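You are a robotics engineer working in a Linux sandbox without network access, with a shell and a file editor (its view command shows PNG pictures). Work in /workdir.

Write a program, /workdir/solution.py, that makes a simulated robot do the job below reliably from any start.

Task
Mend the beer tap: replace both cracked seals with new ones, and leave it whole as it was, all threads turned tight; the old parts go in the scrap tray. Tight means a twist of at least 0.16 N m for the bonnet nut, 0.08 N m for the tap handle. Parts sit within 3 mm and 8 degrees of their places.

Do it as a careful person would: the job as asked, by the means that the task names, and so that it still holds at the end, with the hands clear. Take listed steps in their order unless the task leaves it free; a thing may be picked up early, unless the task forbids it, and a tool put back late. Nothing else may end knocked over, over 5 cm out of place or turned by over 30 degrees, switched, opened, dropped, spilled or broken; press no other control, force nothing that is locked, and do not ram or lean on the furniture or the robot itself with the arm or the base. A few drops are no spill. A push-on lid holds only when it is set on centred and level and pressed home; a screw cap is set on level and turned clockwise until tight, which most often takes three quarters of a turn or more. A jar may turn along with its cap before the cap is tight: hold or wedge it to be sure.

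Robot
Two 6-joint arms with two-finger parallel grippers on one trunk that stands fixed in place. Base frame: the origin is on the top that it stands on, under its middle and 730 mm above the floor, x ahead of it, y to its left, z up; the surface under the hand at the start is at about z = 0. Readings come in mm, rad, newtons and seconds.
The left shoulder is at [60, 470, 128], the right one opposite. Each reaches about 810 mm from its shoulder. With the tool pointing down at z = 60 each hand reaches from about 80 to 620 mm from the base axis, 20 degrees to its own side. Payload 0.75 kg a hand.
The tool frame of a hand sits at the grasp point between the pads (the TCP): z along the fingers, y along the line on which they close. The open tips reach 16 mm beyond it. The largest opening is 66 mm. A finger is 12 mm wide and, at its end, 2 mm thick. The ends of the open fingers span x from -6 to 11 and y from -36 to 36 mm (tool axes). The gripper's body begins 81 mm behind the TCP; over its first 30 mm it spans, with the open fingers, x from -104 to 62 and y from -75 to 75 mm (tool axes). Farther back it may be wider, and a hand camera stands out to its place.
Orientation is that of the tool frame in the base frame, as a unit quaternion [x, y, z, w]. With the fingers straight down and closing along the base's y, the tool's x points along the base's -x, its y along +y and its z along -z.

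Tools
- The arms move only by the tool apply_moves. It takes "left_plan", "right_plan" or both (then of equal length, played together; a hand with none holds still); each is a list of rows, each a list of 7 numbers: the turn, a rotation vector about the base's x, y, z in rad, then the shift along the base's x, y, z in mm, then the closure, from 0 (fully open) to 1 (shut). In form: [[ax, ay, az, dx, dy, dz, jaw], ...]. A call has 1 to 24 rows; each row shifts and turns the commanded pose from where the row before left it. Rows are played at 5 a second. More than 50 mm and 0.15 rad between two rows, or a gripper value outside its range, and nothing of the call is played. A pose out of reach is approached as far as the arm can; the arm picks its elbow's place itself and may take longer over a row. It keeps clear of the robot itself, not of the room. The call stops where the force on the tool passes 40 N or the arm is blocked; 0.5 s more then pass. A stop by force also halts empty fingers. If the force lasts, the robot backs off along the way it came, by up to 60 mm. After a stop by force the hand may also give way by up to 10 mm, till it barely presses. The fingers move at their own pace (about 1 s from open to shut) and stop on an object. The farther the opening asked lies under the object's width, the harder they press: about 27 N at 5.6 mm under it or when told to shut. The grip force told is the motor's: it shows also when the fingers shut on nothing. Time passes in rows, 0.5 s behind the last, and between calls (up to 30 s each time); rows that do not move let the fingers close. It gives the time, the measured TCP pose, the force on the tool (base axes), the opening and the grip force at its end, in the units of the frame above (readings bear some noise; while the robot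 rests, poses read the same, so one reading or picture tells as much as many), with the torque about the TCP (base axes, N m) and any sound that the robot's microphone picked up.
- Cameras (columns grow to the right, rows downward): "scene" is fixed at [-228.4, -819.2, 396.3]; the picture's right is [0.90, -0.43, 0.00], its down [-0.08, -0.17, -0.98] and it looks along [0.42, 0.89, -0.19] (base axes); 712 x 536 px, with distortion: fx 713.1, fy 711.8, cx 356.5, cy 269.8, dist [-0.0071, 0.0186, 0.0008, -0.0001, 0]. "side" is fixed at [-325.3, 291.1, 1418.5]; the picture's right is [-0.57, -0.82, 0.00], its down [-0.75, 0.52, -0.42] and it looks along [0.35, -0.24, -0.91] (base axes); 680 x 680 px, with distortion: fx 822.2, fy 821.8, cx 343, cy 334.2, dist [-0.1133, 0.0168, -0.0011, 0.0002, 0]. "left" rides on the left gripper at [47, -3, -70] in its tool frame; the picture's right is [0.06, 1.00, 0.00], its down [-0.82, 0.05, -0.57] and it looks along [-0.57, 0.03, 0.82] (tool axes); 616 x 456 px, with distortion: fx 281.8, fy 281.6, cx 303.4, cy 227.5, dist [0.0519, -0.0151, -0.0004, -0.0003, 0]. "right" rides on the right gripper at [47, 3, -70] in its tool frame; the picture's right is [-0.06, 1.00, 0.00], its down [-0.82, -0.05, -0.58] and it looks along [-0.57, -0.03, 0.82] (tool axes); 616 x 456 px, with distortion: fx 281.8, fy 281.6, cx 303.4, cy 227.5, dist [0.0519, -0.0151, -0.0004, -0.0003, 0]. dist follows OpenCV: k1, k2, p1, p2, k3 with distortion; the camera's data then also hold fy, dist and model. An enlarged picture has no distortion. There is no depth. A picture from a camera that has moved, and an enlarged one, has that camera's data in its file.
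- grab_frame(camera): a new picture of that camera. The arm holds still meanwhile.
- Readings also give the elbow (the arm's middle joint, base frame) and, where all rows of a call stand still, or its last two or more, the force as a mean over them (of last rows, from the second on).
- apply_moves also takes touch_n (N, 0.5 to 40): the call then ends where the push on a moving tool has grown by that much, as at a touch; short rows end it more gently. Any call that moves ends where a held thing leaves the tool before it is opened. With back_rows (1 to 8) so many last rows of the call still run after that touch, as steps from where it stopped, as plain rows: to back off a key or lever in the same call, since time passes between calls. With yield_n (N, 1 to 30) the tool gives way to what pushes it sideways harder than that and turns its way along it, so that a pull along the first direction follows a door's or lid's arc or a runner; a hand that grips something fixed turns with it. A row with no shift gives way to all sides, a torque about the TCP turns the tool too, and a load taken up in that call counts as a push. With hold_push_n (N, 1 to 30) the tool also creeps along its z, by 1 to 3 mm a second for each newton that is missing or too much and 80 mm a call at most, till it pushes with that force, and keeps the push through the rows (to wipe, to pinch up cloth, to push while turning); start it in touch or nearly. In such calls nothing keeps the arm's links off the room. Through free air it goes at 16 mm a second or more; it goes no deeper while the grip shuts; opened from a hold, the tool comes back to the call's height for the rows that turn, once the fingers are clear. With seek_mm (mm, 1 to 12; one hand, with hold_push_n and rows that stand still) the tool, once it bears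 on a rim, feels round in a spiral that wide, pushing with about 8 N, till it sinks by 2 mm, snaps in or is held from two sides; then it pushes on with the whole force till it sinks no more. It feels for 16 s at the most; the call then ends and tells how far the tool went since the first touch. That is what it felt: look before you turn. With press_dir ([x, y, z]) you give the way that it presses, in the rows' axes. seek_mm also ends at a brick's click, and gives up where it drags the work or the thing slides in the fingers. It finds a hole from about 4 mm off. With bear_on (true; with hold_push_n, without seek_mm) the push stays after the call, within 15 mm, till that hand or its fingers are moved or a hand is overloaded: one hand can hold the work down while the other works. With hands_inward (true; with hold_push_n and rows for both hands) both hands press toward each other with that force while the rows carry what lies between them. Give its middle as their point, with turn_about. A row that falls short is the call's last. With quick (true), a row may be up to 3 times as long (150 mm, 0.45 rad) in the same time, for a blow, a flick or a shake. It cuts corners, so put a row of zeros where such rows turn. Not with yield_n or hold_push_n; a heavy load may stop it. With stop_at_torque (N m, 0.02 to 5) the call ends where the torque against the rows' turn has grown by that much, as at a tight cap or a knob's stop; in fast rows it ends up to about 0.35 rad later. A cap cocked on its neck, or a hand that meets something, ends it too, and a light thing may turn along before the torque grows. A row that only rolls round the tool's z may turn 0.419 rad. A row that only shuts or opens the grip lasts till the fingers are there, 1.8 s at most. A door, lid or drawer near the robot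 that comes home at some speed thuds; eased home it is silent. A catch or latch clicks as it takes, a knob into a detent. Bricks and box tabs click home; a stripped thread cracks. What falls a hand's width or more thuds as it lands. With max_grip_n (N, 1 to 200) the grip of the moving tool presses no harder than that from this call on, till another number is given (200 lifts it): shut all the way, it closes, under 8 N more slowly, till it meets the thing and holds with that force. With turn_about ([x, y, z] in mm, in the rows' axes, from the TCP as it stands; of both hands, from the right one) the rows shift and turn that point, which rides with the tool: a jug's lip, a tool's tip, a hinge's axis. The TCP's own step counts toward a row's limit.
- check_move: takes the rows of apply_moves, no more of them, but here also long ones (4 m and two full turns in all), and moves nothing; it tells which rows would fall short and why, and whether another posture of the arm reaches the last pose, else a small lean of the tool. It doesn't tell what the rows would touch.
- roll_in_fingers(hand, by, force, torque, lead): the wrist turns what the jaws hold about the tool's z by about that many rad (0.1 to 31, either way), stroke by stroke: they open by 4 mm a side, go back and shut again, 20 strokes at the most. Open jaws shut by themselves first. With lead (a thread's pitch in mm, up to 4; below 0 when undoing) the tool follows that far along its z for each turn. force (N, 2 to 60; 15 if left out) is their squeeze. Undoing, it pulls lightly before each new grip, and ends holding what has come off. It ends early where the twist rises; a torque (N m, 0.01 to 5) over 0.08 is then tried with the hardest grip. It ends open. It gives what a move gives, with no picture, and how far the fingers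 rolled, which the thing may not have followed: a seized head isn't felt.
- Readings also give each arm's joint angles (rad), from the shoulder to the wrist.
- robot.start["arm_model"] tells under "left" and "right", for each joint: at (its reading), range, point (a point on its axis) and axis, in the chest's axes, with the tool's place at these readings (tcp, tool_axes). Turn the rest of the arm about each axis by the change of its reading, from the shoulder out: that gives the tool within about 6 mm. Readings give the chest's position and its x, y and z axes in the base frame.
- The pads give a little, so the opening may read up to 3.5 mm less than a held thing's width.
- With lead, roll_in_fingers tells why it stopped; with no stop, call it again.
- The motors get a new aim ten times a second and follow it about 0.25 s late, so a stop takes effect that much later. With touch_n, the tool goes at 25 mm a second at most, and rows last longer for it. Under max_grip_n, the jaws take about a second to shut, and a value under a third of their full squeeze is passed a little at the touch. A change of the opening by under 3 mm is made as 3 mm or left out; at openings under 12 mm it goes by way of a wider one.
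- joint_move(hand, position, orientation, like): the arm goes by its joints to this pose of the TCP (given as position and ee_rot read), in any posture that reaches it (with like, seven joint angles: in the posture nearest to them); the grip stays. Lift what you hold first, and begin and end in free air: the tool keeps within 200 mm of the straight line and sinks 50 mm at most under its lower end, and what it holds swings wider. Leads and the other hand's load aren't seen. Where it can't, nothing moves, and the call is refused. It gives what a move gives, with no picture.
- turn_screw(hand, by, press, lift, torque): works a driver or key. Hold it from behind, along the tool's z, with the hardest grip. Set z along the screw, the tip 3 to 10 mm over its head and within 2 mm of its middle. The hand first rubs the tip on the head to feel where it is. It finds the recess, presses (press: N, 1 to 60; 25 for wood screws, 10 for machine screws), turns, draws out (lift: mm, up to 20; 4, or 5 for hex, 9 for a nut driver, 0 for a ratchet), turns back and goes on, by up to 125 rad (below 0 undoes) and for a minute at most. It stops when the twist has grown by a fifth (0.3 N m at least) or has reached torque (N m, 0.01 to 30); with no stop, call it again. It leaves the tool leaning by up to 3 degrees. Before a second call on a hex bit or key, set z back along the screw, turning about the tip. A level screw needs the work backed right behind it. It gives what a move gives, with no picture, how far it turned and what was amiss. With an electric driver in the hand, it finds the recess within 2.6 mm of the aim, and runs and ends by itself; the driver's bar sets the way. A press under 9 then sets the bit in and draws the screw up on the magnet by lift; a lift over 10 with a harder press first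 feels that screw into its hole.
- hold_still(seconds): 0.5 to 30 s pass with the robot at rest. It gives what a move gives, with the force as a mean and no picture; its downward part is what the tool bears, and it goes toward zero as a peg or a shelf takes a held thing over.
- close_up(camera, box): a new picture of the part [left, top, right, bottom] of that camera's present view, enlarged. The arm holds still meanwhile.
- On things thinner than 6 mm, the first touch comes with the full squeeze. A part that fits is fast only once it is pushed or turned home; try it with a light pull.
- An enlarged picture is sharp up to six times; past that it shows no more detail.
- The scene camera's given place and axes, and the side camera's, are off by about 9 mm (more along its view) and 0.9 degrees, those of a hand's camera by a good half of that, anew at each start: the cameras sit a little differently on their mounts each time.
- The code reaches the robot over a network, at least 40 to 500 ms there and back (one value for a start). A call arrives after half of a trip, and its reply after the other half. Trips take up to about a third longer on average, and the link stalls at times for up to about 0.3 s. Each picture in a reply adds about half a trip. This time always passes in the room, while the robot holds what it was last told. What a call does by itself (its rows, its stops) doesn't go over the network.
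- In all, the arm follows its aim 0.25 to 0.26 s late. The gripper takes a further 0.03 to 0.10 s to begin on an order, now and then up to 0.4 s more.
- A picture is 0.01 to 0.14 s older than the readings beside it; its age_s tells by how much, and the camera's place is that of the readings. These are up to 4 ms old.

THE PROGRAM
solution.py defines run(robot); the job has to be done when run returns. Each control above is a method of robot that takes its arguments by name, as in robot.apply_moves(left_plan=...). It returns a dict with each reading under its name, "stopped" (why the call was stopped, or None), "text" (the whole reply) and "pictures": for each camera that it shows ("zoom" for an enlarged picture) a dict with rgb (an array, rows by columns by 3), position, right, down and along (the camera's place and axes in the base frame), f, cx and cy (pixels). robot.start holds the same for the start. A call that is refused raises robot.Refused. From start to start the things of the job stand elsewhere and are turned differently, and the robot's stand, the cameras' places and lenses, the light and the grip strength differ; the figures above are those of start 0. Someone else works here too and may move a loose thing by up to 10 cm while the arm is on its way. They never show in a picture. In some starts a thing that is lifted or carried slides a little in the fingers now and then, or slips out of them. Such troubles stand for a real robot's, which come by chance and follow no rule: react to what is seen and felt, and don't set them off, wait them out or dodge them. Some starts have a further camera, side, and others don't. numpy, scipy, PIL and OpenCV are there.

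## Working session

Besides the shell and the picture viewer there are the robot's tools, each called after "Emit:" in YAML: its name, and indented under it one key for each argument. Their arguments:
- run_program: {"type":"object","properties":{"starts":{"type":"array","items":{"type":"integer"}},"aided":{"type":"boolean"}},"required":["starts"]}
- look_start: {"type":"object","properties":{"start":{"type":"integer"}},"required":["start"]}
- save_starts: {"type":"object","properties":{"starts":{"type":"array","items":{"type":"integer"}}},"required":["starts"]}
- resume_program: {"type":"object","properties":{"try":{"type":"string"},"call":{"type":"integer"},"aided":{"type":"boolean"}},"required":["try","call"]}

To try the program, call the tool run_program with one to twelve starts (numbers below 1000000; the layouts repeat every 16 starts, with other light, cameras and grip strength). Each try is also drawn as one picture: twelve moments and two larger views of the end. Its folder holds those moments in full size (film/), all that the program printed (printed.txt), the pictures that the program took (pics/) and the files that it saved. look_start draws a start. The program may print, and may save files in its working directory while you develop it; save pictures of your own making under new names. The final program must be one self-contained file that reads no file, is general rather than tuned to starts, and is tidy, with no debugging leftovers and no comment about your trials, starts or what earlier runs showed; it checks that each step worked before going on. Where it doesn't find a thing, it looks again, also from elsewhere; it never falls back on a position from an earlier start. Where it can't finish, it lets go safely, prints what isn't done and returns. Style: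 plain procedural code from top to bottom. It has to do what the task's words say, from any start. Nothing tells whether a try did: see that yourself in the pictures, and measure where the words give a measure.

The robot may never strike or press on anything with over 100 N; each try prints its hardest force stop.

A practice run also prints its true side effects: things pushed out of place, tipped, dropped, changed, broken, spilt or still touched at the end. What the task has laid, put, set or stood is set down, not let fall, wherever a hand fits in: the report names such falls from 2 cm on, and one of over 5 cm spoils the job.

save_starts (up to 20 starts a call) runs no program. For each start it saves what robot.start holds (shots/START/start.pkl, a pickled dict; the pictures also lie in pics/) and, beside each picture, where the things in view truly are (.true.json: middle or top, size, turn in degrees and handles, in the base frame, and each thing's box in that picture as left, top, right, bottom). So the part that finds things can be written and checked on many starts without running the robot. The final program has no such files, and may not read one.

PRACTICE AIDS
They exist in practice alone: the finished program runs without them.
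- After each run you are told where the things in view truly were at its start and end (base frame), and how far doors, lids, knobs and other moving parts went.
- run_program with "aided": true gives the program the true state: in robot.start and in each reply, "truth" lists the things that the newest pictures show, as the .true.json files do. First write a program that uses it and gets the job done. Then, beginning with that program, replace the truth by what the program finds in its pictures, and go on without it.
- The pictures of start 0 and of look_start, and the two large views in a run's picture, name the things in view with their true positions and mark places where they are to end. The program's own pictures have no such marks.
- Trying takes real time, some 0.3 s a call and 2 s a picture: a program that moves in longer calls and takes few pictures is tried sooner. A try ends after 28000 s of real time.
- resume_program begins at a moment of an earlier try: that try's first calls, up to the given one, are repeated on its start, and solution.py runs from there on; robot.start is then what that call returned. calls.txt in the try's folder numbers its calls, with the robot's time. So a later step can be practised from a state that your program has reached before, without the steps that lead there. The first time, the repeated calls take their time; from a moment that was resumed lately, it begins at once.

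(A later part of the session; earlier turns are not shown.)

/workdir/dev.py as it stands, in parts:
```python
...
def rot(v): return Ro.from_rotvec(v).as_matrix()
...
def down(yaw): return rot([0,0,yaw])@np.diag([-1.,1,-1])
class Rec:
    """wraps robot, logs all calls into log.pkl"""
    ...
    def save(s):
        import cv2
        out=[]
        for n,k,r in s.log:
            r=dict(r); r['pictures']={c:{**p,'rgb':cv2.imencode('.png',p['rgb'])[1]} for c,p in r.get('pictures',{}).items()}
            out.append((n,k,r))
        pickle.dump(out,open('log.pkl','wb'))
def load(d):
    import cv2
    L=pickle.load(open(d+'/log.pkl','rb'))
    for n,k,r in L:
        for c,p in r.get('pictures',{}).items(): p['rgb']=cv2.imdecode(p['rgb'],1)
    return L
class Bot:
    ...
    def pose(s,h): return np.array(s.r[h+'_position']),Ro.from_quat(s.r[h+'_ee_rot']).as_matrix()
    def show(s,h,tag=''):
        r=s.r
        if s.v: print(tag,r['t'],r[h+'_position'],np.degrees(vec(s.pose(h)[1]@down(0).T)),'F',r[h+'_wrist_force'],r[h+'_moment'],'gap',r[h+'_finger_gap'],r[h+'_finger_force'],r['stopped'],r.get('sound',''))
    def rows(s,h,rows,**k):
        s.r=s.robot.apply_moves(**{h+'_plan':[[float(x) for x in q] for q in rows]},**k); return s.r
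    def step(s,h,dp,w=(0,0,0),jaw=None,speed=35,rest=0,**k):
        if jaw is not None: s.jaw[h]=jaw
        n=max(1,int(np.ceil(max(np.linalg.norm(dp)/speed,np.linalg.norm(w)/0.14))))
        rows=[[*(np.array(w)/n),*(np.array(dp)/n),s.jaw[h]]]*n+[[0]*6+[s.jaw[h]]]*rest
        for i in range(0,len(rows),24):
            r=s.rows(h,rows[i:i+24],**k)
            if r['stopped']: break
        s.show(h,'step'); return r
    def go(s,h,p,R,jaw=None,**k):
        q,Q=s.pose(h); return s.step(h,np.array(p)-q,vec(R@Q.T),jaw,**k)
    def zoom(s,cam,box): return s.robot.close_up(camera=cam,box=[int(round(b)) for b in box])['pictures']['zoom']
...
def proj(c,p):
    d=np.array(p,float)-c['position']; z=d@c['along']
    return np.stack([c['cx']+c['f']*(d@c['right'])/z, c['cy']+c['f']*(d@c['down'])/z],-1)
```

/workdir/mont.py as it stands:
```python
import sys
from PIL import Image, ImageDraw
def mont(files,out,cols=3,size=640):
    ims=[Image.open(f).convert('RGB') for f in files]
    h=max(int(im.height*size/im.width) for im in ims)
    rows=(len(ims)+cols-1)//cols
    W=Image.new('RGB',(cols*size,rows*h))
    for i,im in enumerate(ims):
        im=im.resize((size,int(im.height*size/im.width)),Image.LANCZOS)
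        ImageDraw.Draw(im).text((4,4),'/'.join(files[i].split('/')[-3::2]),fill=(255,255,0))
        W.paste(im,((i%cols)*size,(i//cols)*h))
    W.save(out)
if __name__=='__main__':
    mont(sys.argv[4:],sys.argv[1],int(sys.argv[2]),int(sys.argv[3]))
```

Emit:
run_program:
  starts: [14]

```text
start 14: the program ran to its end; ended at 98 s after 121 calls; force stops 1, the hardest at 48 N; side effects: none; picture: runs/005_start14/film.png
truly, at the start (base frame, mm): new seal middle [255.0, 259.0, 5.0], turned -88.0 degrees; tap lever middle [175.0, -50.0, 109.0], turned -90.0 degrees; new seal middle [227.0, 92.0, 5.0], turned -49.0 degrees; bonnet nut middle [175.0, -50.0, 103.0], turned -90.0 degrees; tap handle middle [175.0, -50.0, 175.0], turned -90.0 degrees; tap scrap top [193.0, -288.0, 4.0], turned -109.0 degrees; leaflet middle [399.0, -127.0, 133.0], turned -88.0 degrees; scrap tray middle [193.0, -288.0, 13.0], turned -109.0 degrees
truly, at the end (base frame, mm): new seal middle [255.0, 259.0, 5.0], turned -88.0 degrees; tap lever middle [175.0, -50.0, 109.0], turned -91.0 degrees; new seal middle [227.0, 92.0, 5.0], turned -49.0 degrees; bonnet nut middle [175.0, -50.0, 103.0], turned -90.0 degrees; tap handle middle [175.0, -51.0, 175.0], turned -91.0 degrees; tap scrap top [193.0, -288.0, 4.0], turned -109.0 degrees; scrap tray middle [193.0, -288.0, 13.0], turned -109.0 degrees; leaflet middle [399.0, -127.0, 133.0], turned -88.0 degrees; spares block middle [116.0, 138.0, 8.0], turned -86.0 degrees
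step 3.0 [175.9, -200.1, 249.5] [ 0.51  1.53 89.51] F [5.0, 8.6, 5.2] [-0.29, 0.16, 0.02] gap 66.0 0.0 None 
step 4.4 [175.7, -200.4, 249.3] [ 0.51  1.53 89.51] F [3.8, 8.6, 4.1] [-0.22, 0.18, -0.03] gap 66.0 0.0 None 
step 6.6 [176.1, -200.2, 249.3] [ 0.51  1.27 89.67] F [4.3, 7.9, 3.9] [-0.22, 0.22, -0.02] gap 33.0 0.0 None 
step 8.8 [176.1, -200.3, 249.3] [ 0.51  1.27 90.  ] F [2.3, 4.7, 0.6] [0.07, -0.08, 0.0] gap 0.0 26.2 None 
step 11.9 [175.9, -199.8, 249.3] [ 0.51  1.15 90.16] F [-0.7, 0.8, -0.7] [0.07, -0.13, -0.04] gap 66.0 0.0 None 
step 13.4 [171.2, -153.3, 239.2] [ 0.    0.13 89.68] F [-2.2, -8.5, -4.5] [-0.25, 0.21, 0.01] gap 66.0 0.0 None 
step 15.3 [176.6, -78.9, 244.5] [ 0.13 -0.51 90.08] F [-2.6, -10.8, -6.9] [0.31, 0.01, 0.03] gap 66.0 0.0 None 
step 17.9 [175.8, -50.3, 251.0] [  0.59   0.59 137.44] F [-3.7, -13.0, -7.4] [0.28, -0.17, 0.0] gap 66.0 0.0 None 
step 19.9 [175.8, -48.8, 249.5] [ -0.27   0.   114.65] F [1.9, 6.7, 5.7] [-0.27, 0.07, 0.01] gap 66.0 0.0 None 
step 22.4 [174.5, -49.5, 249.3] [-0.85 -0.12 68.9 ] F [1.2, -1.1, 0.3] [0.12, 0.13, 0.03] gap 66.0 0.0 None 
step 24.8 [174.0, -49.7, 248.0] [-0.81 -0.12 34.69] F [2.9, 11.2, 6.1] [-0.34, -0.04, 0.01] gap 66.0 0.1 None 
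step 27.2 [175.0, -49.6, 247.3] [-0.57 -0.69 -0.11] F [2.2, 6.7, 1.1] [0.03, 0.04, 0.05] gap 66.0 0.1 None 
step 29.9 [136.0, -110.2, 247.0] [ 0.    1.18 45.03] F [3.1, 13.2, 5.4] [-0.31, -0.04, -0.03] gap 66.0 0.1 None 
step 32.1 [152.6, -161.5, 163.8] [ 0.86  0.62 75.04] F [1.5, 8.9, 1.3] [-0.15, -0.08, 0.0] gap 66.0 0.1 None 
step 34.1 [188.6, -145.3, 103.6] [ 2.29 -2.93 89.73] F [-1.9, -1.7, 15.0] [1.07, 0.12, 0.06] gap 66.0 0.1 None 
step 35.6 [192.6, -139.9, 114.0] [-3.19  1.92 91.19] F [2.1, 7.6, 2.2] [0.21, -0.04, 0.01] gap 66.0 0.1 stopped in row 3 (right hand): the force on the tool passed its limit at 48 N (the readings are from after the stop); the commanded pose is now the measured one 
step 37.2 [188.1, -128.9, 100.5] [ 2.8  -4.45 89.7 ] F [2.5, 8.4, 22.7] [1.17, 0.24, 0.04] gap 66.0 0.1 None 
step 39.2 [172.0, -165.1, 124.2] [-2.67  4.83 89.53] F [-0.3, -0.3, -6.0] [0.35, 0.01, -0.03] gap 66.0 0.1 None
```

```bash
cd /workdir; ls runs/005_start14/pics/*zoom.png | wc -l;  python3 mont.py tmp/m.png 3 616 $(ls runs/005_start14/pics/*zoom.png | head -7) runs/005_start14/film/04*.png runs/005_start14/film/03*.png; python3 mont.py tmp/m2.png 3 616 $(ls runs/005_start14/pics/*zoom.png | tail -n +8 | head -9)
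```

```text
19
```

View /workdir/tmp/m.png

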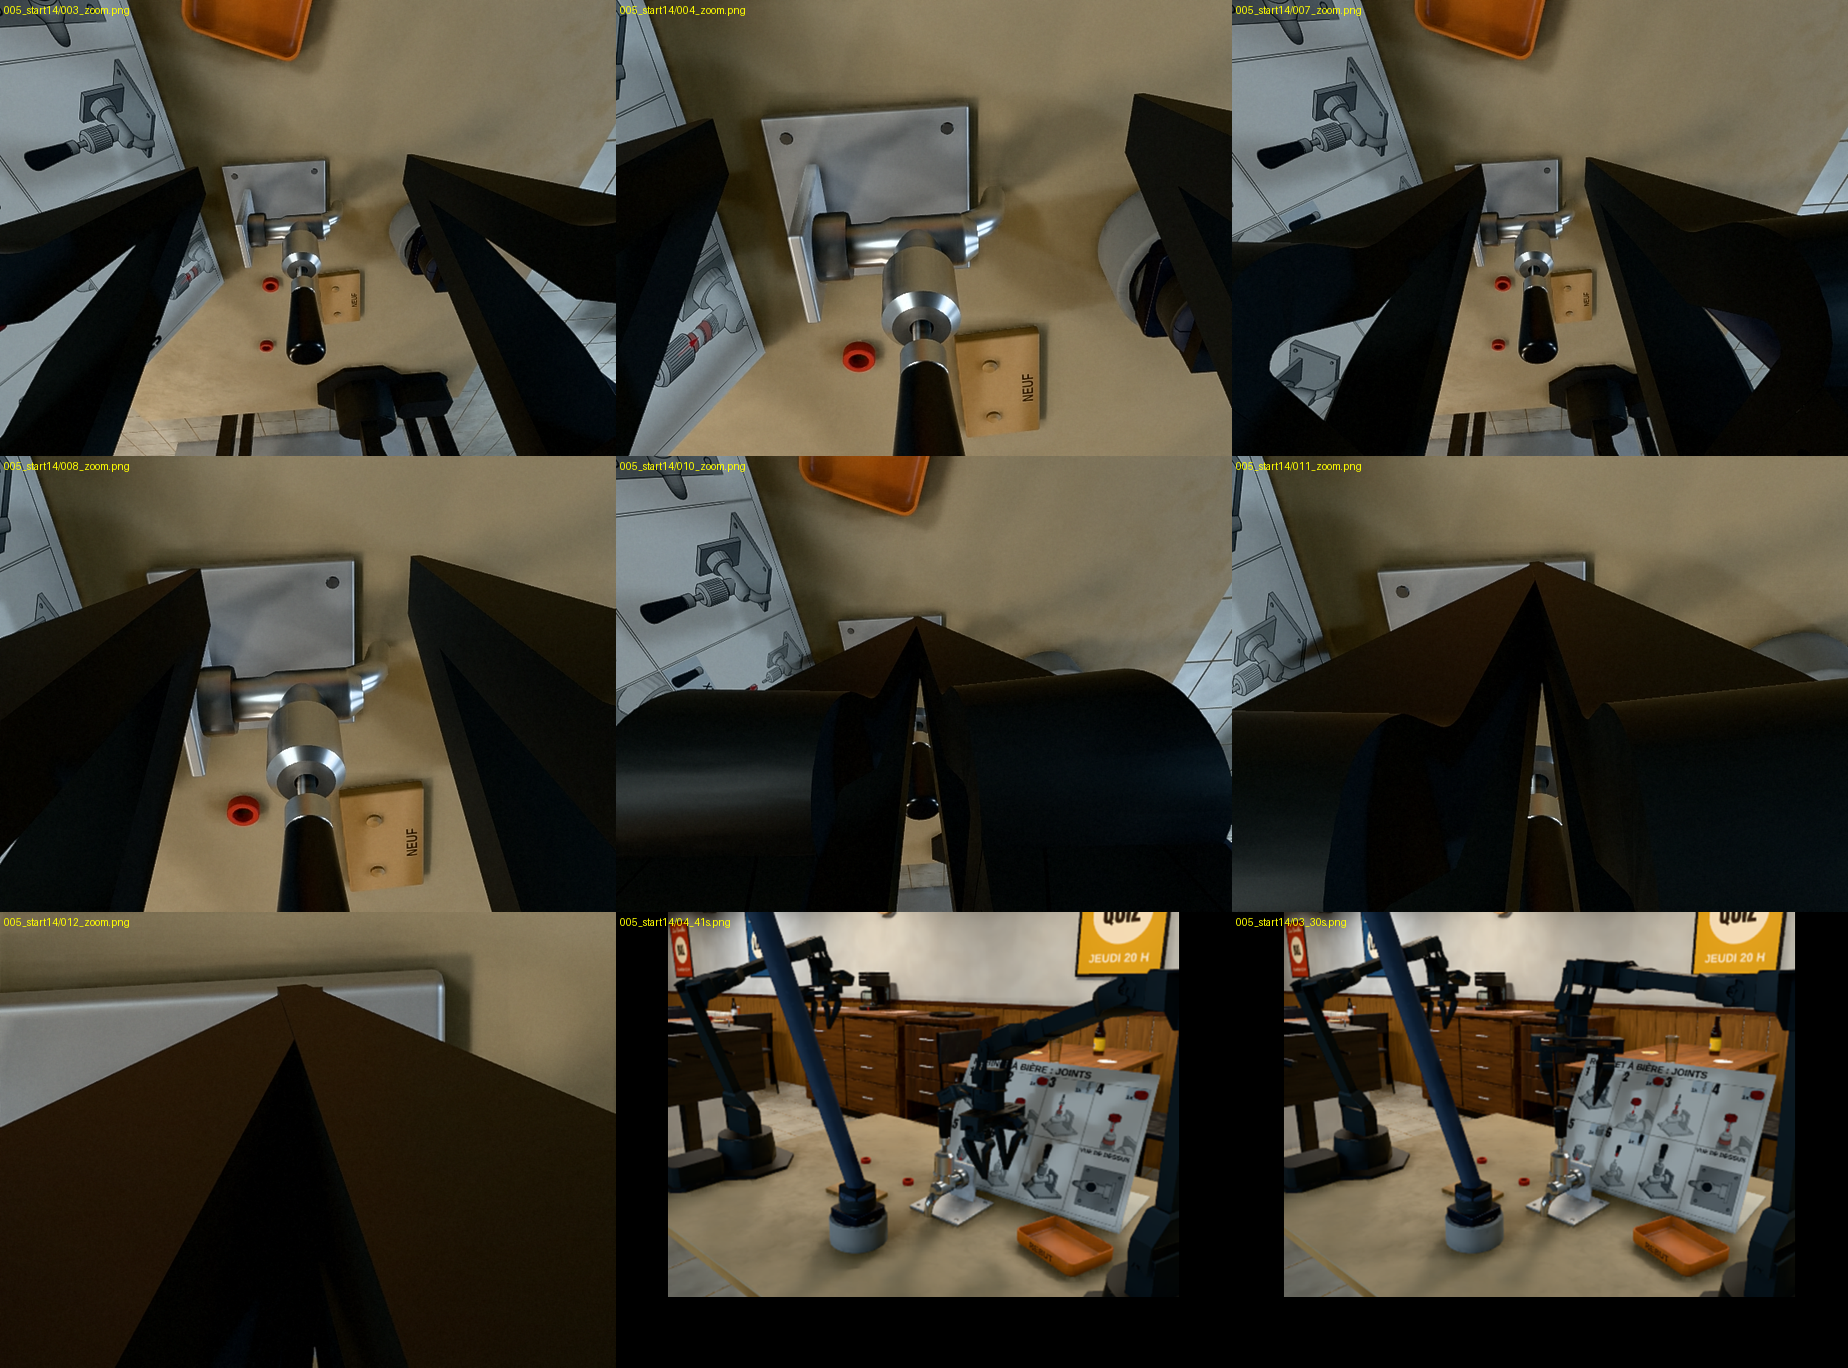

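View /workdir/tmp/m2.png

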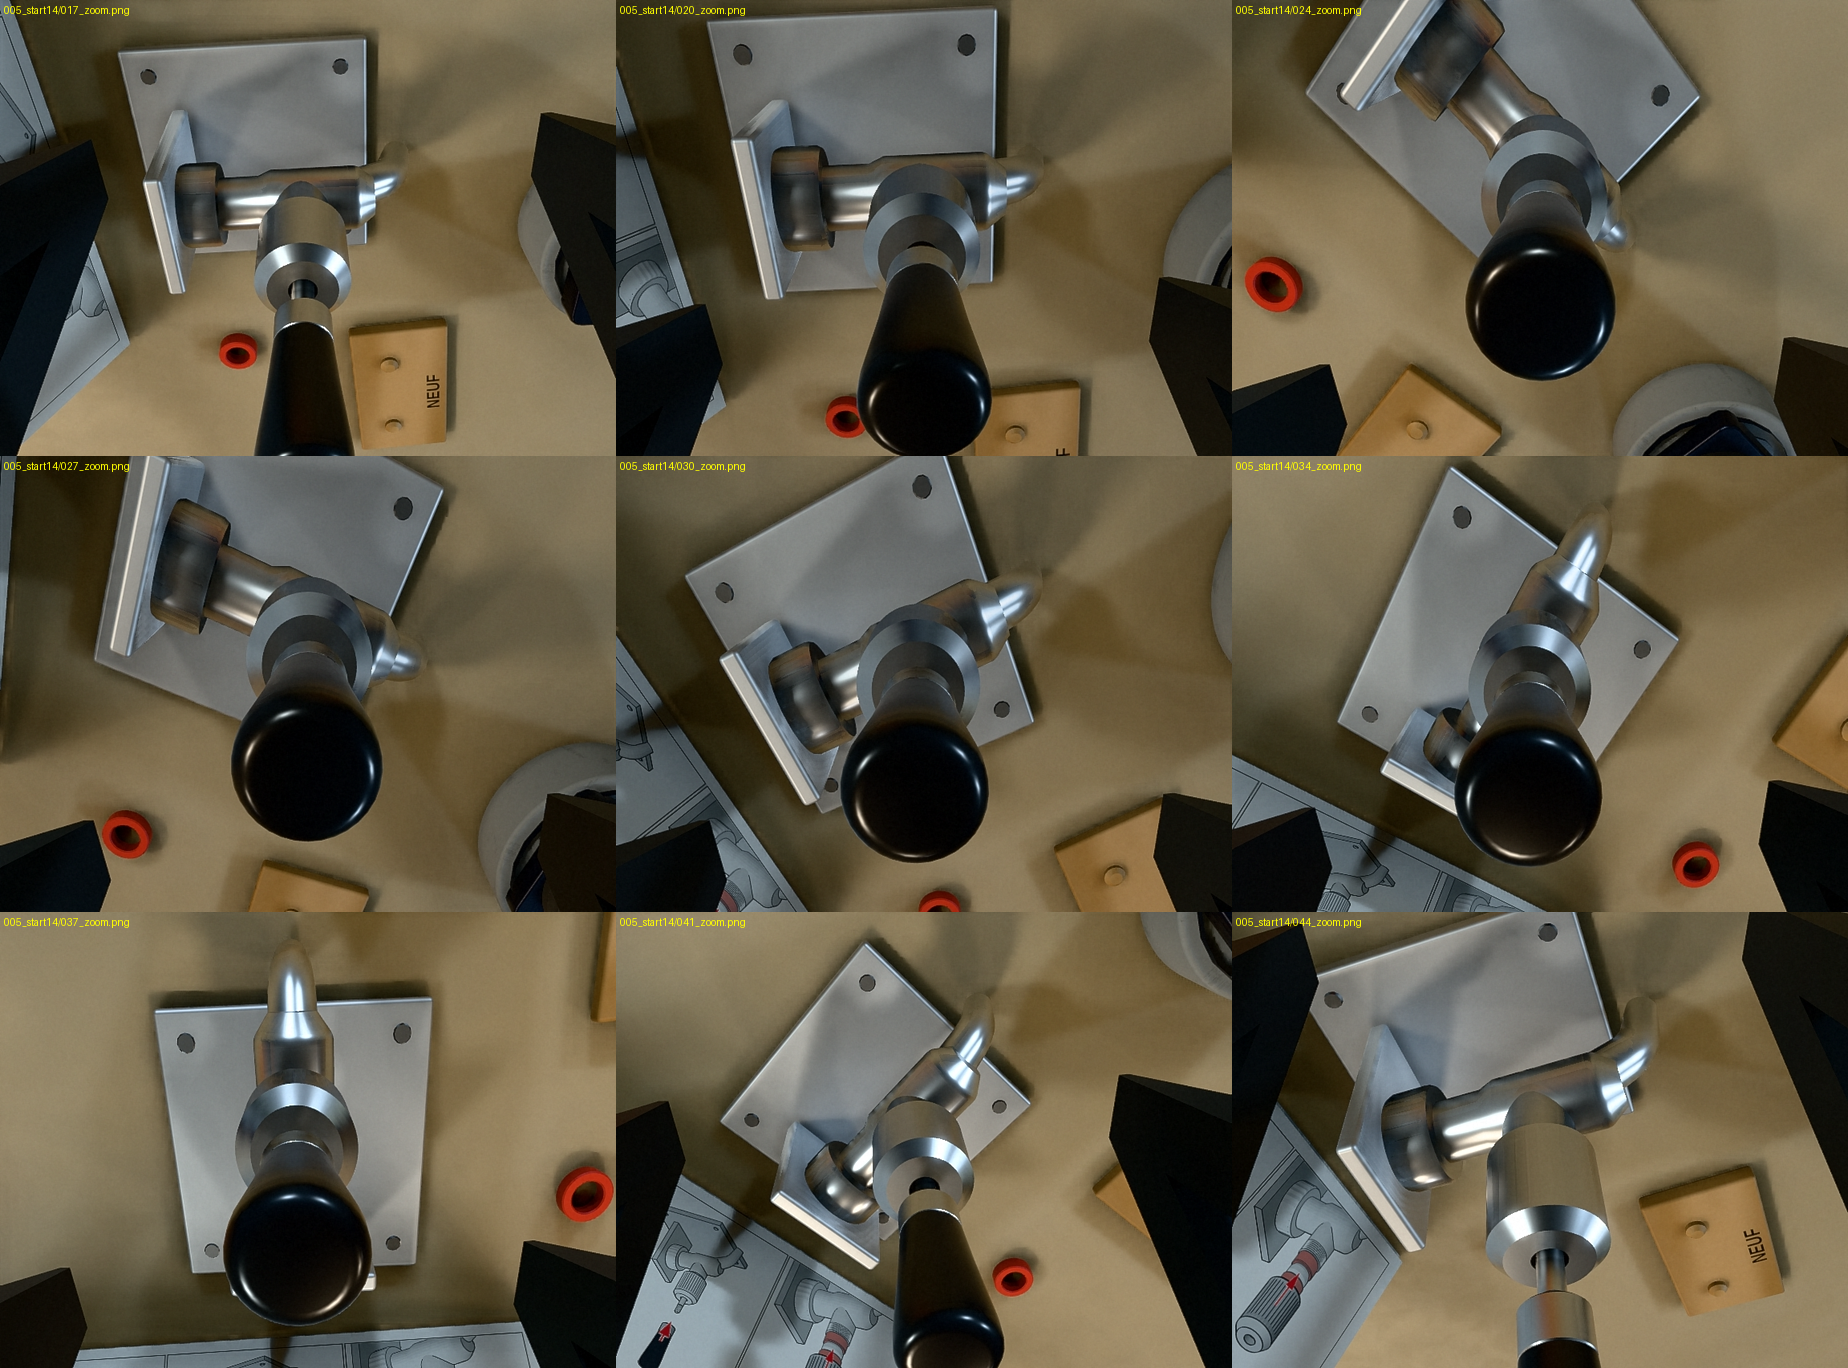

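```bash
cd /workdir; cat > ba0.py <<'E'
from dev import *
import json
from scipy.optimize import least_squares
def cam(n):
    c=json.load(open(f'runs/005_start14/pics/{n}_zoom.json'))
    return {k:np.array(v) for k,v in c.items()}
obs={'017':((0,0),{'S+-':(148,76),'S--':(340,66),'P+-':(118,53),'P--':(366,39),'B+-':(143,180),'B--':(159,179),'B++':(170,292),'B-+':(185,291),'N':(303,288)}),
'020':((616,0),{'S+-':(742,54),'S--':(966,45),'P+-':(707,22),'P--':(997,7),'P-+':(994,281),'B+-':(732,140),'B--':(751,139),'B++':(764,297),'B-+':(781,297)}),
'030':((616,456),{'S+-':(724,592),'S--':(922,486),'S-+':(1002,709),'S++':(831,785),'P+-':(685,576),'P-+':(1034,720),'B+-':(720,658),'B++':(805,804)}),
'034':((1232,456),{'S--':(1462,517),'S+-':(1370,714),'S-+':(1642,649),'P--':(1451,467),'P+-':(1338,721),'P-+':(1679,638),'B+-':(1381,771)}),
'037':((0,912),{'S--':(186,1042),'S-+':(402,1033),'S+-':(212,1250),'S++':(393,1243),'P--':(154,1010),'P-+':(432,997),'P+-':(193,1272),'P++':(415,1262)}),
'041':((616,912),{'S--':(867,983),'S+-':(751,1120),'S-+':(999,1106),'P--':(866,943),'P+-':(720,1121),'P-+':(1030,1103),'B+-':(771,1198),'B++':(873,1268),'N':(924,1187)}),
'044':((1232,912),{'S--':(1547,932),'S+-':(1333,1000),'B+-':(1337,1151),'B++':(1408,1253),'N':(1549,1260)})}
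names=['sx0','sx1','sy','sz','px0','px1','py','bx0','bx1','by','bz','nz']
x0=np.array([-25,75,45,9,-35,85,55,55,63,35,90,123.])
def pt(m,k):
    m=dict(zip(names,m))
    if k=='N': return np.array([0,0,m['nz']])
    a=k[0].lower(); return np.array([m[a+'x1'] if k[1]=='+' else m[a+'x0'], m[a+'y']*(1 if k[2]=='+' else -1), {'s':m['sz'],'p':8,'b':m['bz']}[a]])
T=np.array([175,-50,0.])
def res(x):
    m=x[:len(names)]; r=[]
    for i,(n,(o,d)) in enumerate(obs.items()):
        c=cam(n); e=x[len(names)+6*i:][:6]; R=rot(e[:3])
        c2=dict(c,position=c['position']+e[3:]-T,right=R@c['right'],down=R@c['down'],along=R@c['along'])
        for k,uv in d.items(): r+=list(proj(c2,pt(m,k))-(np.array(uv)-o))
        r+=list(e[:3]/0.2)+list(e[3:]/50)
    r.append((m[-1]-123)*10)
    return np.array(r)
s=least_squares(res,np.r_[x0,np.zeros(6*len(obs))])
print(dict(zip(names,s.x.round(1).tolist())),np.std(s.fun))
for i,n in enumerate(obs):
    e=s.x[len(names)+6*i:][:6]; print(n,np.degrees(e[:3]),e[3:],cam(n)['f'],cam(n)['position'])
L=load('runs/005_start14')
mv=[(k,r) for n,k,r in L if n=='apply_moves'][-72:]
c=np.zeros(3); p0=np.array(mv[0][1]['right_position'])
for i,(k,r) in enumerate(mv):
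    c+=k['right_plan'][0][3:6]
    print(c,np.array(r['right_position'])-p0,end=' | ' if i%3<2 else '\n')
E
python3 ba0.py
```

```text
{'sx0': -22.1, 'sx1': 70.6, 'sy': 46.3, 'sz': 8.8, 'px0': -34.5, 'px1': 82.3, 'py': 57.9, 'bx0': 55.0, 'bx1': 61.5, 'by': 28.4, 'bz': 83.1, 'nz': 123.0} 0.42205503354023866
017 [0.51 1.9  1.21] [-0.17 10.03 -1.24] 621.6 [ 167.7 -200.4  310.3]
020 [1.31 1.44 1.22] [-2.58  3.99 -2.86] 627.2 [ 173.  -126.4  315.3]
030 [1.17 1.8  1.32] [ 1.44  3.39 -2.17] 627.4 [153.7 -92.  320.6]
034 [1.12 1.56 1.38] [ 2.72  1.45 -0.28] 627.2 [132.3 -73.4 318.9]
037 [1.37 1.23 1.42] [ 2.26 -3.15 -0.8 ] 627.2 [126.2 -45.7 317.7]
041 [0.98 2.44 1.23] [6.35 4.27 1.05] 622.8 [ 101.3 -141.   318.7]
044 [0.68 2.   0.83] [0.72 8.3  0.65] 622.3 [ 138.2 -206.9  234.7]
[1. 0. 0.] [0. 0. 0.] | [2. 0. 0.] [1.2 0.1 0.7] | [3. 0. 0.] [1.7 0.  0.8]
[4. 0. 0.] [2.3 0.1 1.3] | [5. 0. 0.] [3.8 0.  2.1] | [6. 0. 0.] [5.2 0.3 2.8]
[5. 0. 0.] [5.2 0.1 3. ] | [4. 0. 0.] [5.2 0.1 3. ] | [3. 0. 0.] [4.9 0.2 3.1]
[2. 0. 0.] [4.5 0.4 3. ] | [1. 0. 0.] [3.5 0.6 3. ] | [0. 0. 0.] [2.9 0.8 3.1]
[-1.  0.  0.] [1.7 1.2 2.9] | [-2.  0.  0.] [1.  0.9 2.7] | [-3.  0.  0.] [-0.5  1.5  2.9]
[-4.  0.  0.] [-1.1  1.4  2.6] | [-5.  0.  0.] [-1.9  1.7  2.5] | [-6.  0.  0.] [-3.3  1.9  3.3]
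[-5.  0.  0.] [-3.4  1.8  3.2] | [-4.  0.  0.] [-3.5  1.7  3.3] | [-3.  0.  0.] [-3.5  1.7  3.3]
[-2.  0.  0.] [-2.2  1.2  3.3] | [-1.  0.  0.] [-0.7  0.9  3.2] | [0. 0. 0.] [-0.4  0.7  3.3]
[0. 1. 0.] [-0.4  0.7  3.3] | [0. 2. 0.] [-0.3  0.8  3.4] | [0. 3. 0.] [-0.2  1.8  4.4]
[0. 4. 0.] [0.1 2.4 4.9] | [0. 5. 0.] [0.5 3.8 5.3] | [0. 6. 0.] [0.8 4.6 5.6]
[0. 5. 0.] [0.8 4.7 5.6] | [0. 4. 0.] [0.8 4.7 5.6] | [0. 3. 0.] [0.7 4.6 5.5]
[0. 2. 0.] [0.6 4.2 5.1] | [0. 1. 0.] [0.5 3.7 4.7] | [0. 0. 0.] [0.3 2.6 3.7]
[ 0. -1.  0.] [-0.3  1.   2.7] | [ 0. -2.  0.] [ 0.7 -0.7  3.1] | [ 0. -3.  0.] [ 0.7 -0.8  3.1]
[ 0. -4.  0.] [ 0.4 -2.   2.8] | [ 0. -5.  0.] [ 0.3 -2.3  3.3] | [ 0. -6.  0.] [ 0.1 -4.1  2.6]
[ 0. -5.  0.] [ 0.  -4.3  2.5] | [ 0. -4.  0.] [ 0.  -4.3  2.6] | [ 0. -3.  0.] [ 0.1 -4.2  2.7]
[ 0. -2.  0.] [ 0.1 -4.1  2.9] | [ 0. -1.  0.] [ 0.4 -3.3  3.8] | [0. 0. 0.] [ 1.  -1.5  5.1]
[0. 0. 1.] [ 1.  -1.3  5.2] | [0. 0. 2.] [ 1.2 -1.1  5.9] | [0. 0. 3.] [ 0.9 -0.8  6.9]
[0. 0. 4.] [ 0.9 -0.7  7.6] | [0. 0. 5.] [ 1.1 -0.4  8.5] | [0. 0. 6.] [ 0.9 -0.1  9.5]
[0. 0. 5.] [0.9 0.  9.6] | [0. 0. 4.] [1.  0.1 9.6] | [0. 0. 3.] [1.5 0.2 9.6]
[0. 0. 2.] [1.5 1.  9.5] | [0. 0. 1.] [1.5 1.3 8.8] | [0. 0. 0.] [1.6 1.5 8.5]
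[ 0.  0. -1.] [1.5 1.3 8.2] | [ 0.  0. -2.] [1.6 1.4 7.9] | [ 0.  0. -3.] [1.4 0.9 6. ]
[ 0.  0. -4.] [1.5 1.1 5.7] | [ 0.  0. -5.] [1.6 1.3 4.6] | [ 0.  0. -6.] [1.8 1.7 3.6]
[ 0.  0. -5.] [1.8 1.7 3.4] | [ 0.  0. -4.] [1.7 1.6 3.3] | [ 0.  0. -3.] [1.6 1.2 3.3]
[ 0.  0. -2.] [1.1 0.3 3.4] | [ 0.  0. -1.] [ 0.9 -0.2  3.3] | [0. 0. 0.] [ 0.7 -0.9  3.7]
```

```bash
cd /workdir; cat > he0.py <<'E'
from dev import *
from scipy.optimize import least_squares
L=load('runs/005_start14')
Z=[(r0,r['pictures']['zoom']) for (n0,k0,r0),(n,k,r) in zip(L,L[1:]) if n=='close_up']
print([k for k in Z[1][0] if k!='pictures'][:5], [k for k in L[3][2]])
r=L[2][2]; p=np.array(r['right_position']); R=Ro.from_quat(r['right_ee_rot']).as_matrix()
c=Z[1][1]
ct={**c,'position':R.T@(c['position']-p),**{k:R.T@c[k] for k in('right','down','along')}}
print({k:v for k,v in ct.items() if k!='rgb'})
obs=[(66,-1,'A',(96,118)),(66,-1,'B',(112,175)),(66,1,'A',(518,93)),(66,1,'B',(509,153)),(33,-1,'A',(200,112)),(33,-1,'B',(210,169)),(33,1,'A',(411,99)),(33,1,'B',(408,157))]
def res(x):
    c2=dict(ct,position=x[:3]); out=[]
    Rr=rot([x[4],0,x[5]])
    for k in('right','down','along'): c2[k]=Rr@ct[k]
    for g,s,k,uv in obs:
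        out+=list(proj(c2,[x[3] if k=='A' else -x[3],s*g/2,16])-uv)
    return np.array(out)
s=least_squares(res,[47,3,-70,6,0,0]); print(s.x[:4],np.degrees(s.x[4:]),s.fun)
E
python3 he0.py
```

```text
['stopped', 'text', '1.02 times; it has an f, cx and cy of its own'] ['stopped', 'text', '1.02 times; it has an f, cx and cy of its own', 'pictures']
{'position': array([ 47.33,   3.81, -70.9 ]), 'right': array([-0.06,  1.  , -0.  ]), 'down': array([-0.82, -0.05, -0.58]), 'along': array([-0.57, -0.03,  0.82]), 'f': 582.3, 'cx': 314.6, 'cy': 240.7, 'age_s': 0.029}
[ 39.94   2.58 -70.5    5.06] [-0.63 -0.1 ] [-0.32 -0.05  0.23 -0.31 -0.24  0.01 -0.03 -0.8  -0.18 -0.21  0.19  0.14 -0.15  0.32  0.56  0.89]
```

```bash
cd /workdir; cat > solution.py <<'E'
import sys; sys.path.insert(0,'/workdir')
from dev import *
def run(robot):
    robot=Rec(robot)
    try: main(robot)
    finally: robot.save()
T=np.array([175,-50,0.])
def main(robot):
    B=Bot(robot); h='right'
    E=rot(np.radians([1.2,1.6,1.3])); off=np.array([-3,-3,-2.])
    def at(p,yaw,n=3,**k):
        for i in range(n):
            B.go(h,np.array(p)-off,E.T@down(yaw),rest=1,**k)
    def look(z=150,w=45):
        c=robot.start['pictures']['scene']; u,v=proj(c,T+[0,0,z]); p=B.zoom('scene',[u-w,v-w*.75,u+w,v+w*.75]); truth()
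    def truth():
        r=robot.log[-1][2]
        print('   ',[(t['name'],t['centre'],t['yaw'],t['tilt']) for t in r.get('truth',[]) if t['name'] in('tap handle','tap lever','bonnet nut','cracked seal')])
    def txt(r): print('   TXT',[l for l in r['text'].split('\n') if not l.startswith(('left_','chest','right_elbow','right_ee','right_pos','right_wr','right_fin','right_mom'))])
    at(T+[0,0,245],1.57,jaw=0.2)
    at(T+[0,0,198],1.57)
    look(190); B.zoom(h,[150,40,450,262])
    B.step(h,[0,0,0],jaw=1,rest=2,max_grip_n=15)
    look(190); B.zoom(h,[150,40,450,262])
    for i in range(8):
        B.r=robot.roll_in_fingers(hand=h,by=-3.14,force=20,lead=-1.5); B.show(h,'roll'); txt(B.r)
        look(150)
        if B.r[h+'_finger_force']>3: break
E
```

```text
(no output)
```

Emit:
run_program:
  starts: [14]
  aided: true

```text
start 14: the program ran to its end; ended at 120 s after 15 calls; force stops 0; side effects: tap handle is still touched; picture: runs/006_start14/film.png
truly, at the start (base frame, mm): new seal middle [255.0, 259.0, 5.0], turned -88.0 degrees; tap lever middle [175.0, -50.0, 109.0], turned -90.0 degrees; new seal middle [227.0, 92.0, 5.0], turned -49.0 degrees; bonnet nut middle [175.0, -50.0, 103.0], turned -90.0 degrees; tap handle middle [175.0, -50.0, 175.0], turned -90.0 degrees; tap scrap top [193.0, -288.0, 4.0], turned -109.0 degrees; leaflet middle [399.0, -127.0, 133.0], turned -88.0 degrees; scrap tray middle [193.0, -288.0, 13.0], turned -109.0 degrees
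truly, at the end (base frame, mm): new seal middle [255.0, 259.0, 5.0], turned -88.0 degrees; tap lever middle [174.0, -50.0, 110.0], turned -83.0 degrees; new seal middle [227.0, 92.0, 5.0], turned -49.0 degrees; bonnet nut middle [175.0, -50.0, 103.0], turned -90.0 degrees; tap handle middle [173.0, -50.0, 176.0], turned 114.0 degrees; tap scrap top [193.0, -288.0, 4.0], turned -109.0 degrees; leaflet middle [399.0, -127.0, 133.0], turned -88.0 degrees; spares block middle [116.0, 138.0, 8.0], turned -86.0 degrees; scrap tray middle [193.0, -288.0, 13.0], turned -109.0 degrees
step 3.2 [179.5, -48.4, 246.2] [-1.78  0.76 88.37] F [0.6, -2.2, 1.2] [-0.3, 0.18, 0.02] gap 52.9 0.0 None 
step 4.2 [177.8, -46.6, 246.5] [-2.16  0.13 88.86] F [0.3, 0.0, 0.5] [-0.24, 0.2, -0.03] gap 52.9 0.0 None 
step 5.3 [177.8, -46.0, 246.0] [-2.41 -0.25 88.85] F [2.1, 6.1, 5.0] [-0.27, 0.17, 0.0] gap 52.9 0.0 None 
step 6.5 [177.2, -45.6, 194.7] [-2.54  0.   88.69] F [4.6, 16.9, 3.7] [-0.3, 0.14, 0.02] gap 52.9 0.0 None 
step 7.5 [176.9, -46.6, 199.0] [-2.41 -0.38 88.69] F [1.9, 10.7, 1.4] [-0.05, 0.01, -0.02] gap 52.9 0.0 None 
step 8.5 [177.6, -47.4, 200.0] [-2.16 -0.51 88.69] F [1.6, 8.6, -1.3] [0.13, -0.14, -0.02] gap 52.9 0.1 None 
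    [('tap lever', [175.0, -50.0, 109.0], -90.0, 0), ('bonnet nut', [175.0, -50.0, 103.0], -90.0, 0), ('tap handle', [175.0, -50.0, 175.0], -90.0, 0)]
step 11.5 [177.7, -47.7, 200.7] [-2.16 -0.51 88.69] F [0.3, 2.5, 0.1] [0.33, 0.0, 0.0] gap 27.3 13.6 None 
    [('tap lever', [175.0, -50.0, 110.0], -90.0, 0), ('bonnet nut', [175.0, -50.0, 103.0], -90.0, 0), ('tap handle', [174.0, -50.0, 175.0], -90.0, 0)]
roll 81.3 [176.5, -47.3, 208.3] [   1.59   -1.59 -132.96] F [-1.6, -7.2, -4.4] [0.27, 0.05, 0.0] gap 66.0 0.0 None 
   TXT ['t: 81.3', 'right_mean force: [-1.25, -5.9, -3.22]', 'right_joint angles: [1.316, 0.276, 0.0, 1.269, -0.033, 1.599, -2.648]', 'fingers rolled: -2.653', 'strokes: 5']
    [('tap lever', [174.0, -50.0, 109.0], -84.0, 0), ('bonnet nut', [175.0, -50.0, 103.0], -90.0, 0), ('tap handle', [174.0, -50.0, 175.0], 55.0, 0)]
roll 120.1 [177.1, -48.8, 206.4] [   1.51   -2.61 -116.89] F [-1.4, -3.4, 0.0] [0.38, 0.01, -0.02] gap 27.4 19.0 the arm has no room for the strokes 
   TXT ['t: 120.1', 'right_joint angles: [1.319, 0.276, 0.0, 1.278, -0.044, 1.599, -2.925]', 'fingers rolled: -1.1', 'strokes: 4', 'stopped: the arm has no room for the strokes']
    [('tap lever', [174.0, -50.0, 110.0], -83.0, 1), ('bonnet nut', [175.0, -50.0, 103.0], -90.0, 0), ('tap handle', [173.0, -50.0, 176.0], 114.0, 1)]
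```

```bash
cd /workdir; python3 mont.py tmp/m.png 3 616 $(ls runs/006_start14/pics/*zoom.png); cat runs/006_start14/calls.txt
```

```text
1 3.2 s apply_moves
2 4.2 s apply_moves
3 5.3 s apply_moves
4 6.5 s apply_moves
5 7.5 s apply_moves
6 8.5 s apply_moves
7 8.6 s close_up
8 8.8 s close_up
9 11.5 s apply_moves
10 11.6 s close_up
11 11.8 s close_up
12 81.3 s roll_in_fingers
13 81.4 s close_up
14 120.1 s roll_in_fingers
15 120.2 s close_up
```

View /workdir/tmp/m.png

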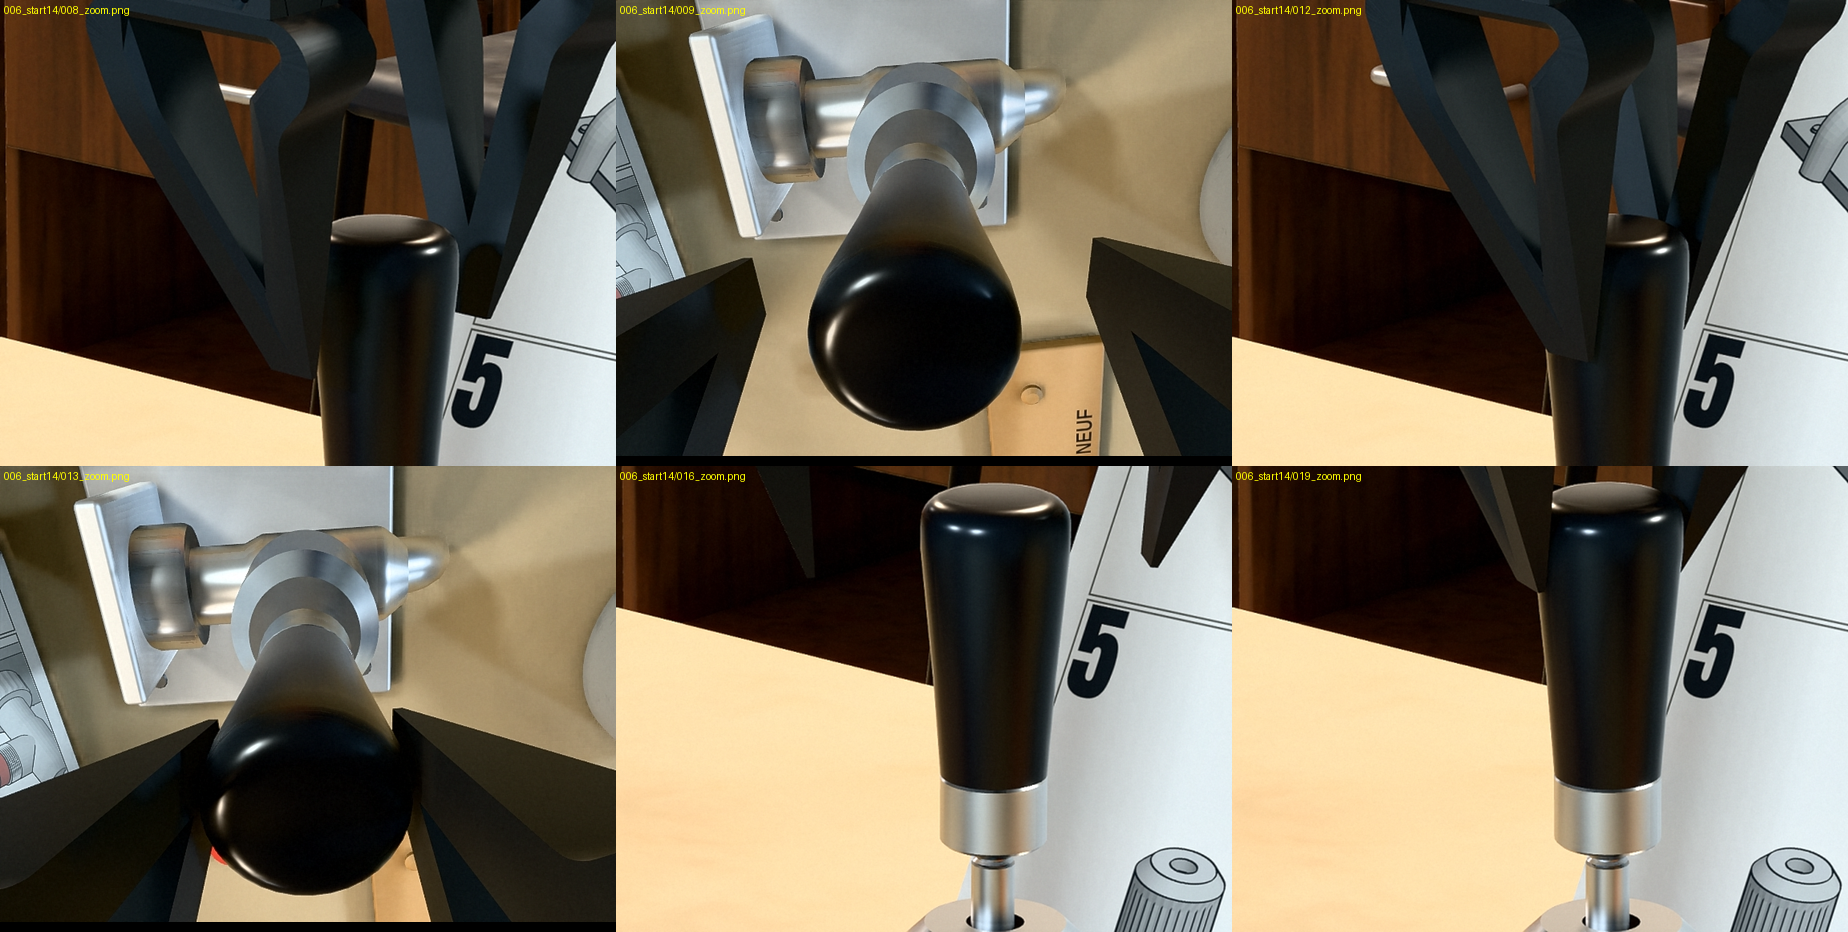

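```bash
cd /workdir; cat >> dev.py <<'E'
def truth(robot,names=('tap handle','tap lever','bonnet nut','cracked seal')):
    for n,k,r in robot.log[::-1]:
        if 'truth' in r:
            print('   ',[(t['name'],t['centre'],t['yaw'],t['tilt']) for t in r['truth'] if any(x in t['name'] for x in names) and 'centre' in t]); return
def txt(r): print('   TXT',[l for l in r['text'].split('\n') if not l.startswith(('t:','left_','chest','right_','right joints','left joints'))])
E
cat > solution.py <<'E'
import sys; sys.path.insert(0,'/workdir')
from dev import *
def run(robot):
    robot=Rec(robot)
    try: main(robot)
    finally: robot.save()
T=np.array([175,-50,0.])
def main(robot):
    B=Bot(robot); h='right'
    E=rot(np.radians([1.2,1.6,1.3])); off=np.array([-3,-3,-2.])
    def at(p,yaw,n=3,**k):
        for i in range(n):
            B.go(h,np.array(p)-off,E.T@down(yaw),rest=1,**k)
    sc=dict(position=np.array([-499.7,-588.9,434.3]))
    def look(z=150,w=30):
        u,v=385,262+(190-z)*0.68
        B.zoom('scene',[u-w,v-w*.75,u+w,v+w*.75]); truth(robot)
    def roll(a,jaw,dz=0):
        ax=-B.pose(h)[1][:,2]; n=int(np.ceil(abs(a)/0.4))
        return [[*(ax*a/n),0,0,dz/n,jaw]]*n
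    def stay(jaw,n=1): return [[0]*6+[jaw]]*n
    B.rows(h,stay(.45)+roll(-1.57,.45)+stay(.45)); B.show(h)
    for i in range(8):
        B.rows(h,stay(1)+roll(3.14,1,0.7)+stay(1),max_grip_n=20); B.show(h,'turned'); txt(B.r)
        look(140)
        B.step(h,[0,0,5],jaw=1,rest=1)
        look(140)
        B.step(h,[0,0,-5],jaw=1,rest=1)
        B.rows(h,stay(.45)+roll(-3.14,.45)+stay(.45)); B.show(h,'back')
E
python3 -c "
from dev import *
import json
c={k:np.array(v) for k,v in json.load(open('runs/006_start14/pics/000_scene.json')).items()}
print(proj(c,[175,-50,190]),proj(c,[175,-50,140]),proj(c,[175,-50,100]))
"
```

```text
[375.34 272.91] [375.07 308.71] [374.85 336.61]
```

```bash
cd /workdir; sed -i 's/u,v=385,262+(190-z)\*0.68/u,v=388,270+(190-z)*0.71/' solution.py; cat runs/006_start14/pics/016_zoom.json; python3 -c "
import json
c=json.load(open('runs/006_start14/pics/016_zoom.json'));c0=json.load(open('runs/006_start14/pics/000_scene.json'))
u,v=(993-616)*712/616,(860-466)*712/616
print(c0['cx']+(u-c['cx'])*c0['f']/c['f'],c0['cy']+(v-c['cy'])*c0['f']/c['f'])"
```

```text
{"position": [-499.7, -588.9, 434.3], "right": [0.6464, -0.763, 0.0], "down": [-0.2044, -0.1732, -0.9634], "along": [0.7351, 0.6228, -0.2679], "f": 5359.5, "cx": 209.7, "cy": 18.2, "age_s": 0.099}385.07984513480733 325.07539509282583
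```

```bash
cd /workdir; sed -i 's/u,v=388,270+(190-z)\*0.71/u,v=385,325+(140-z)*0.71/; s/def look(z=150,w=30)/def look(z=150,w=24)/' solution.py
```

```text
(no output)
```

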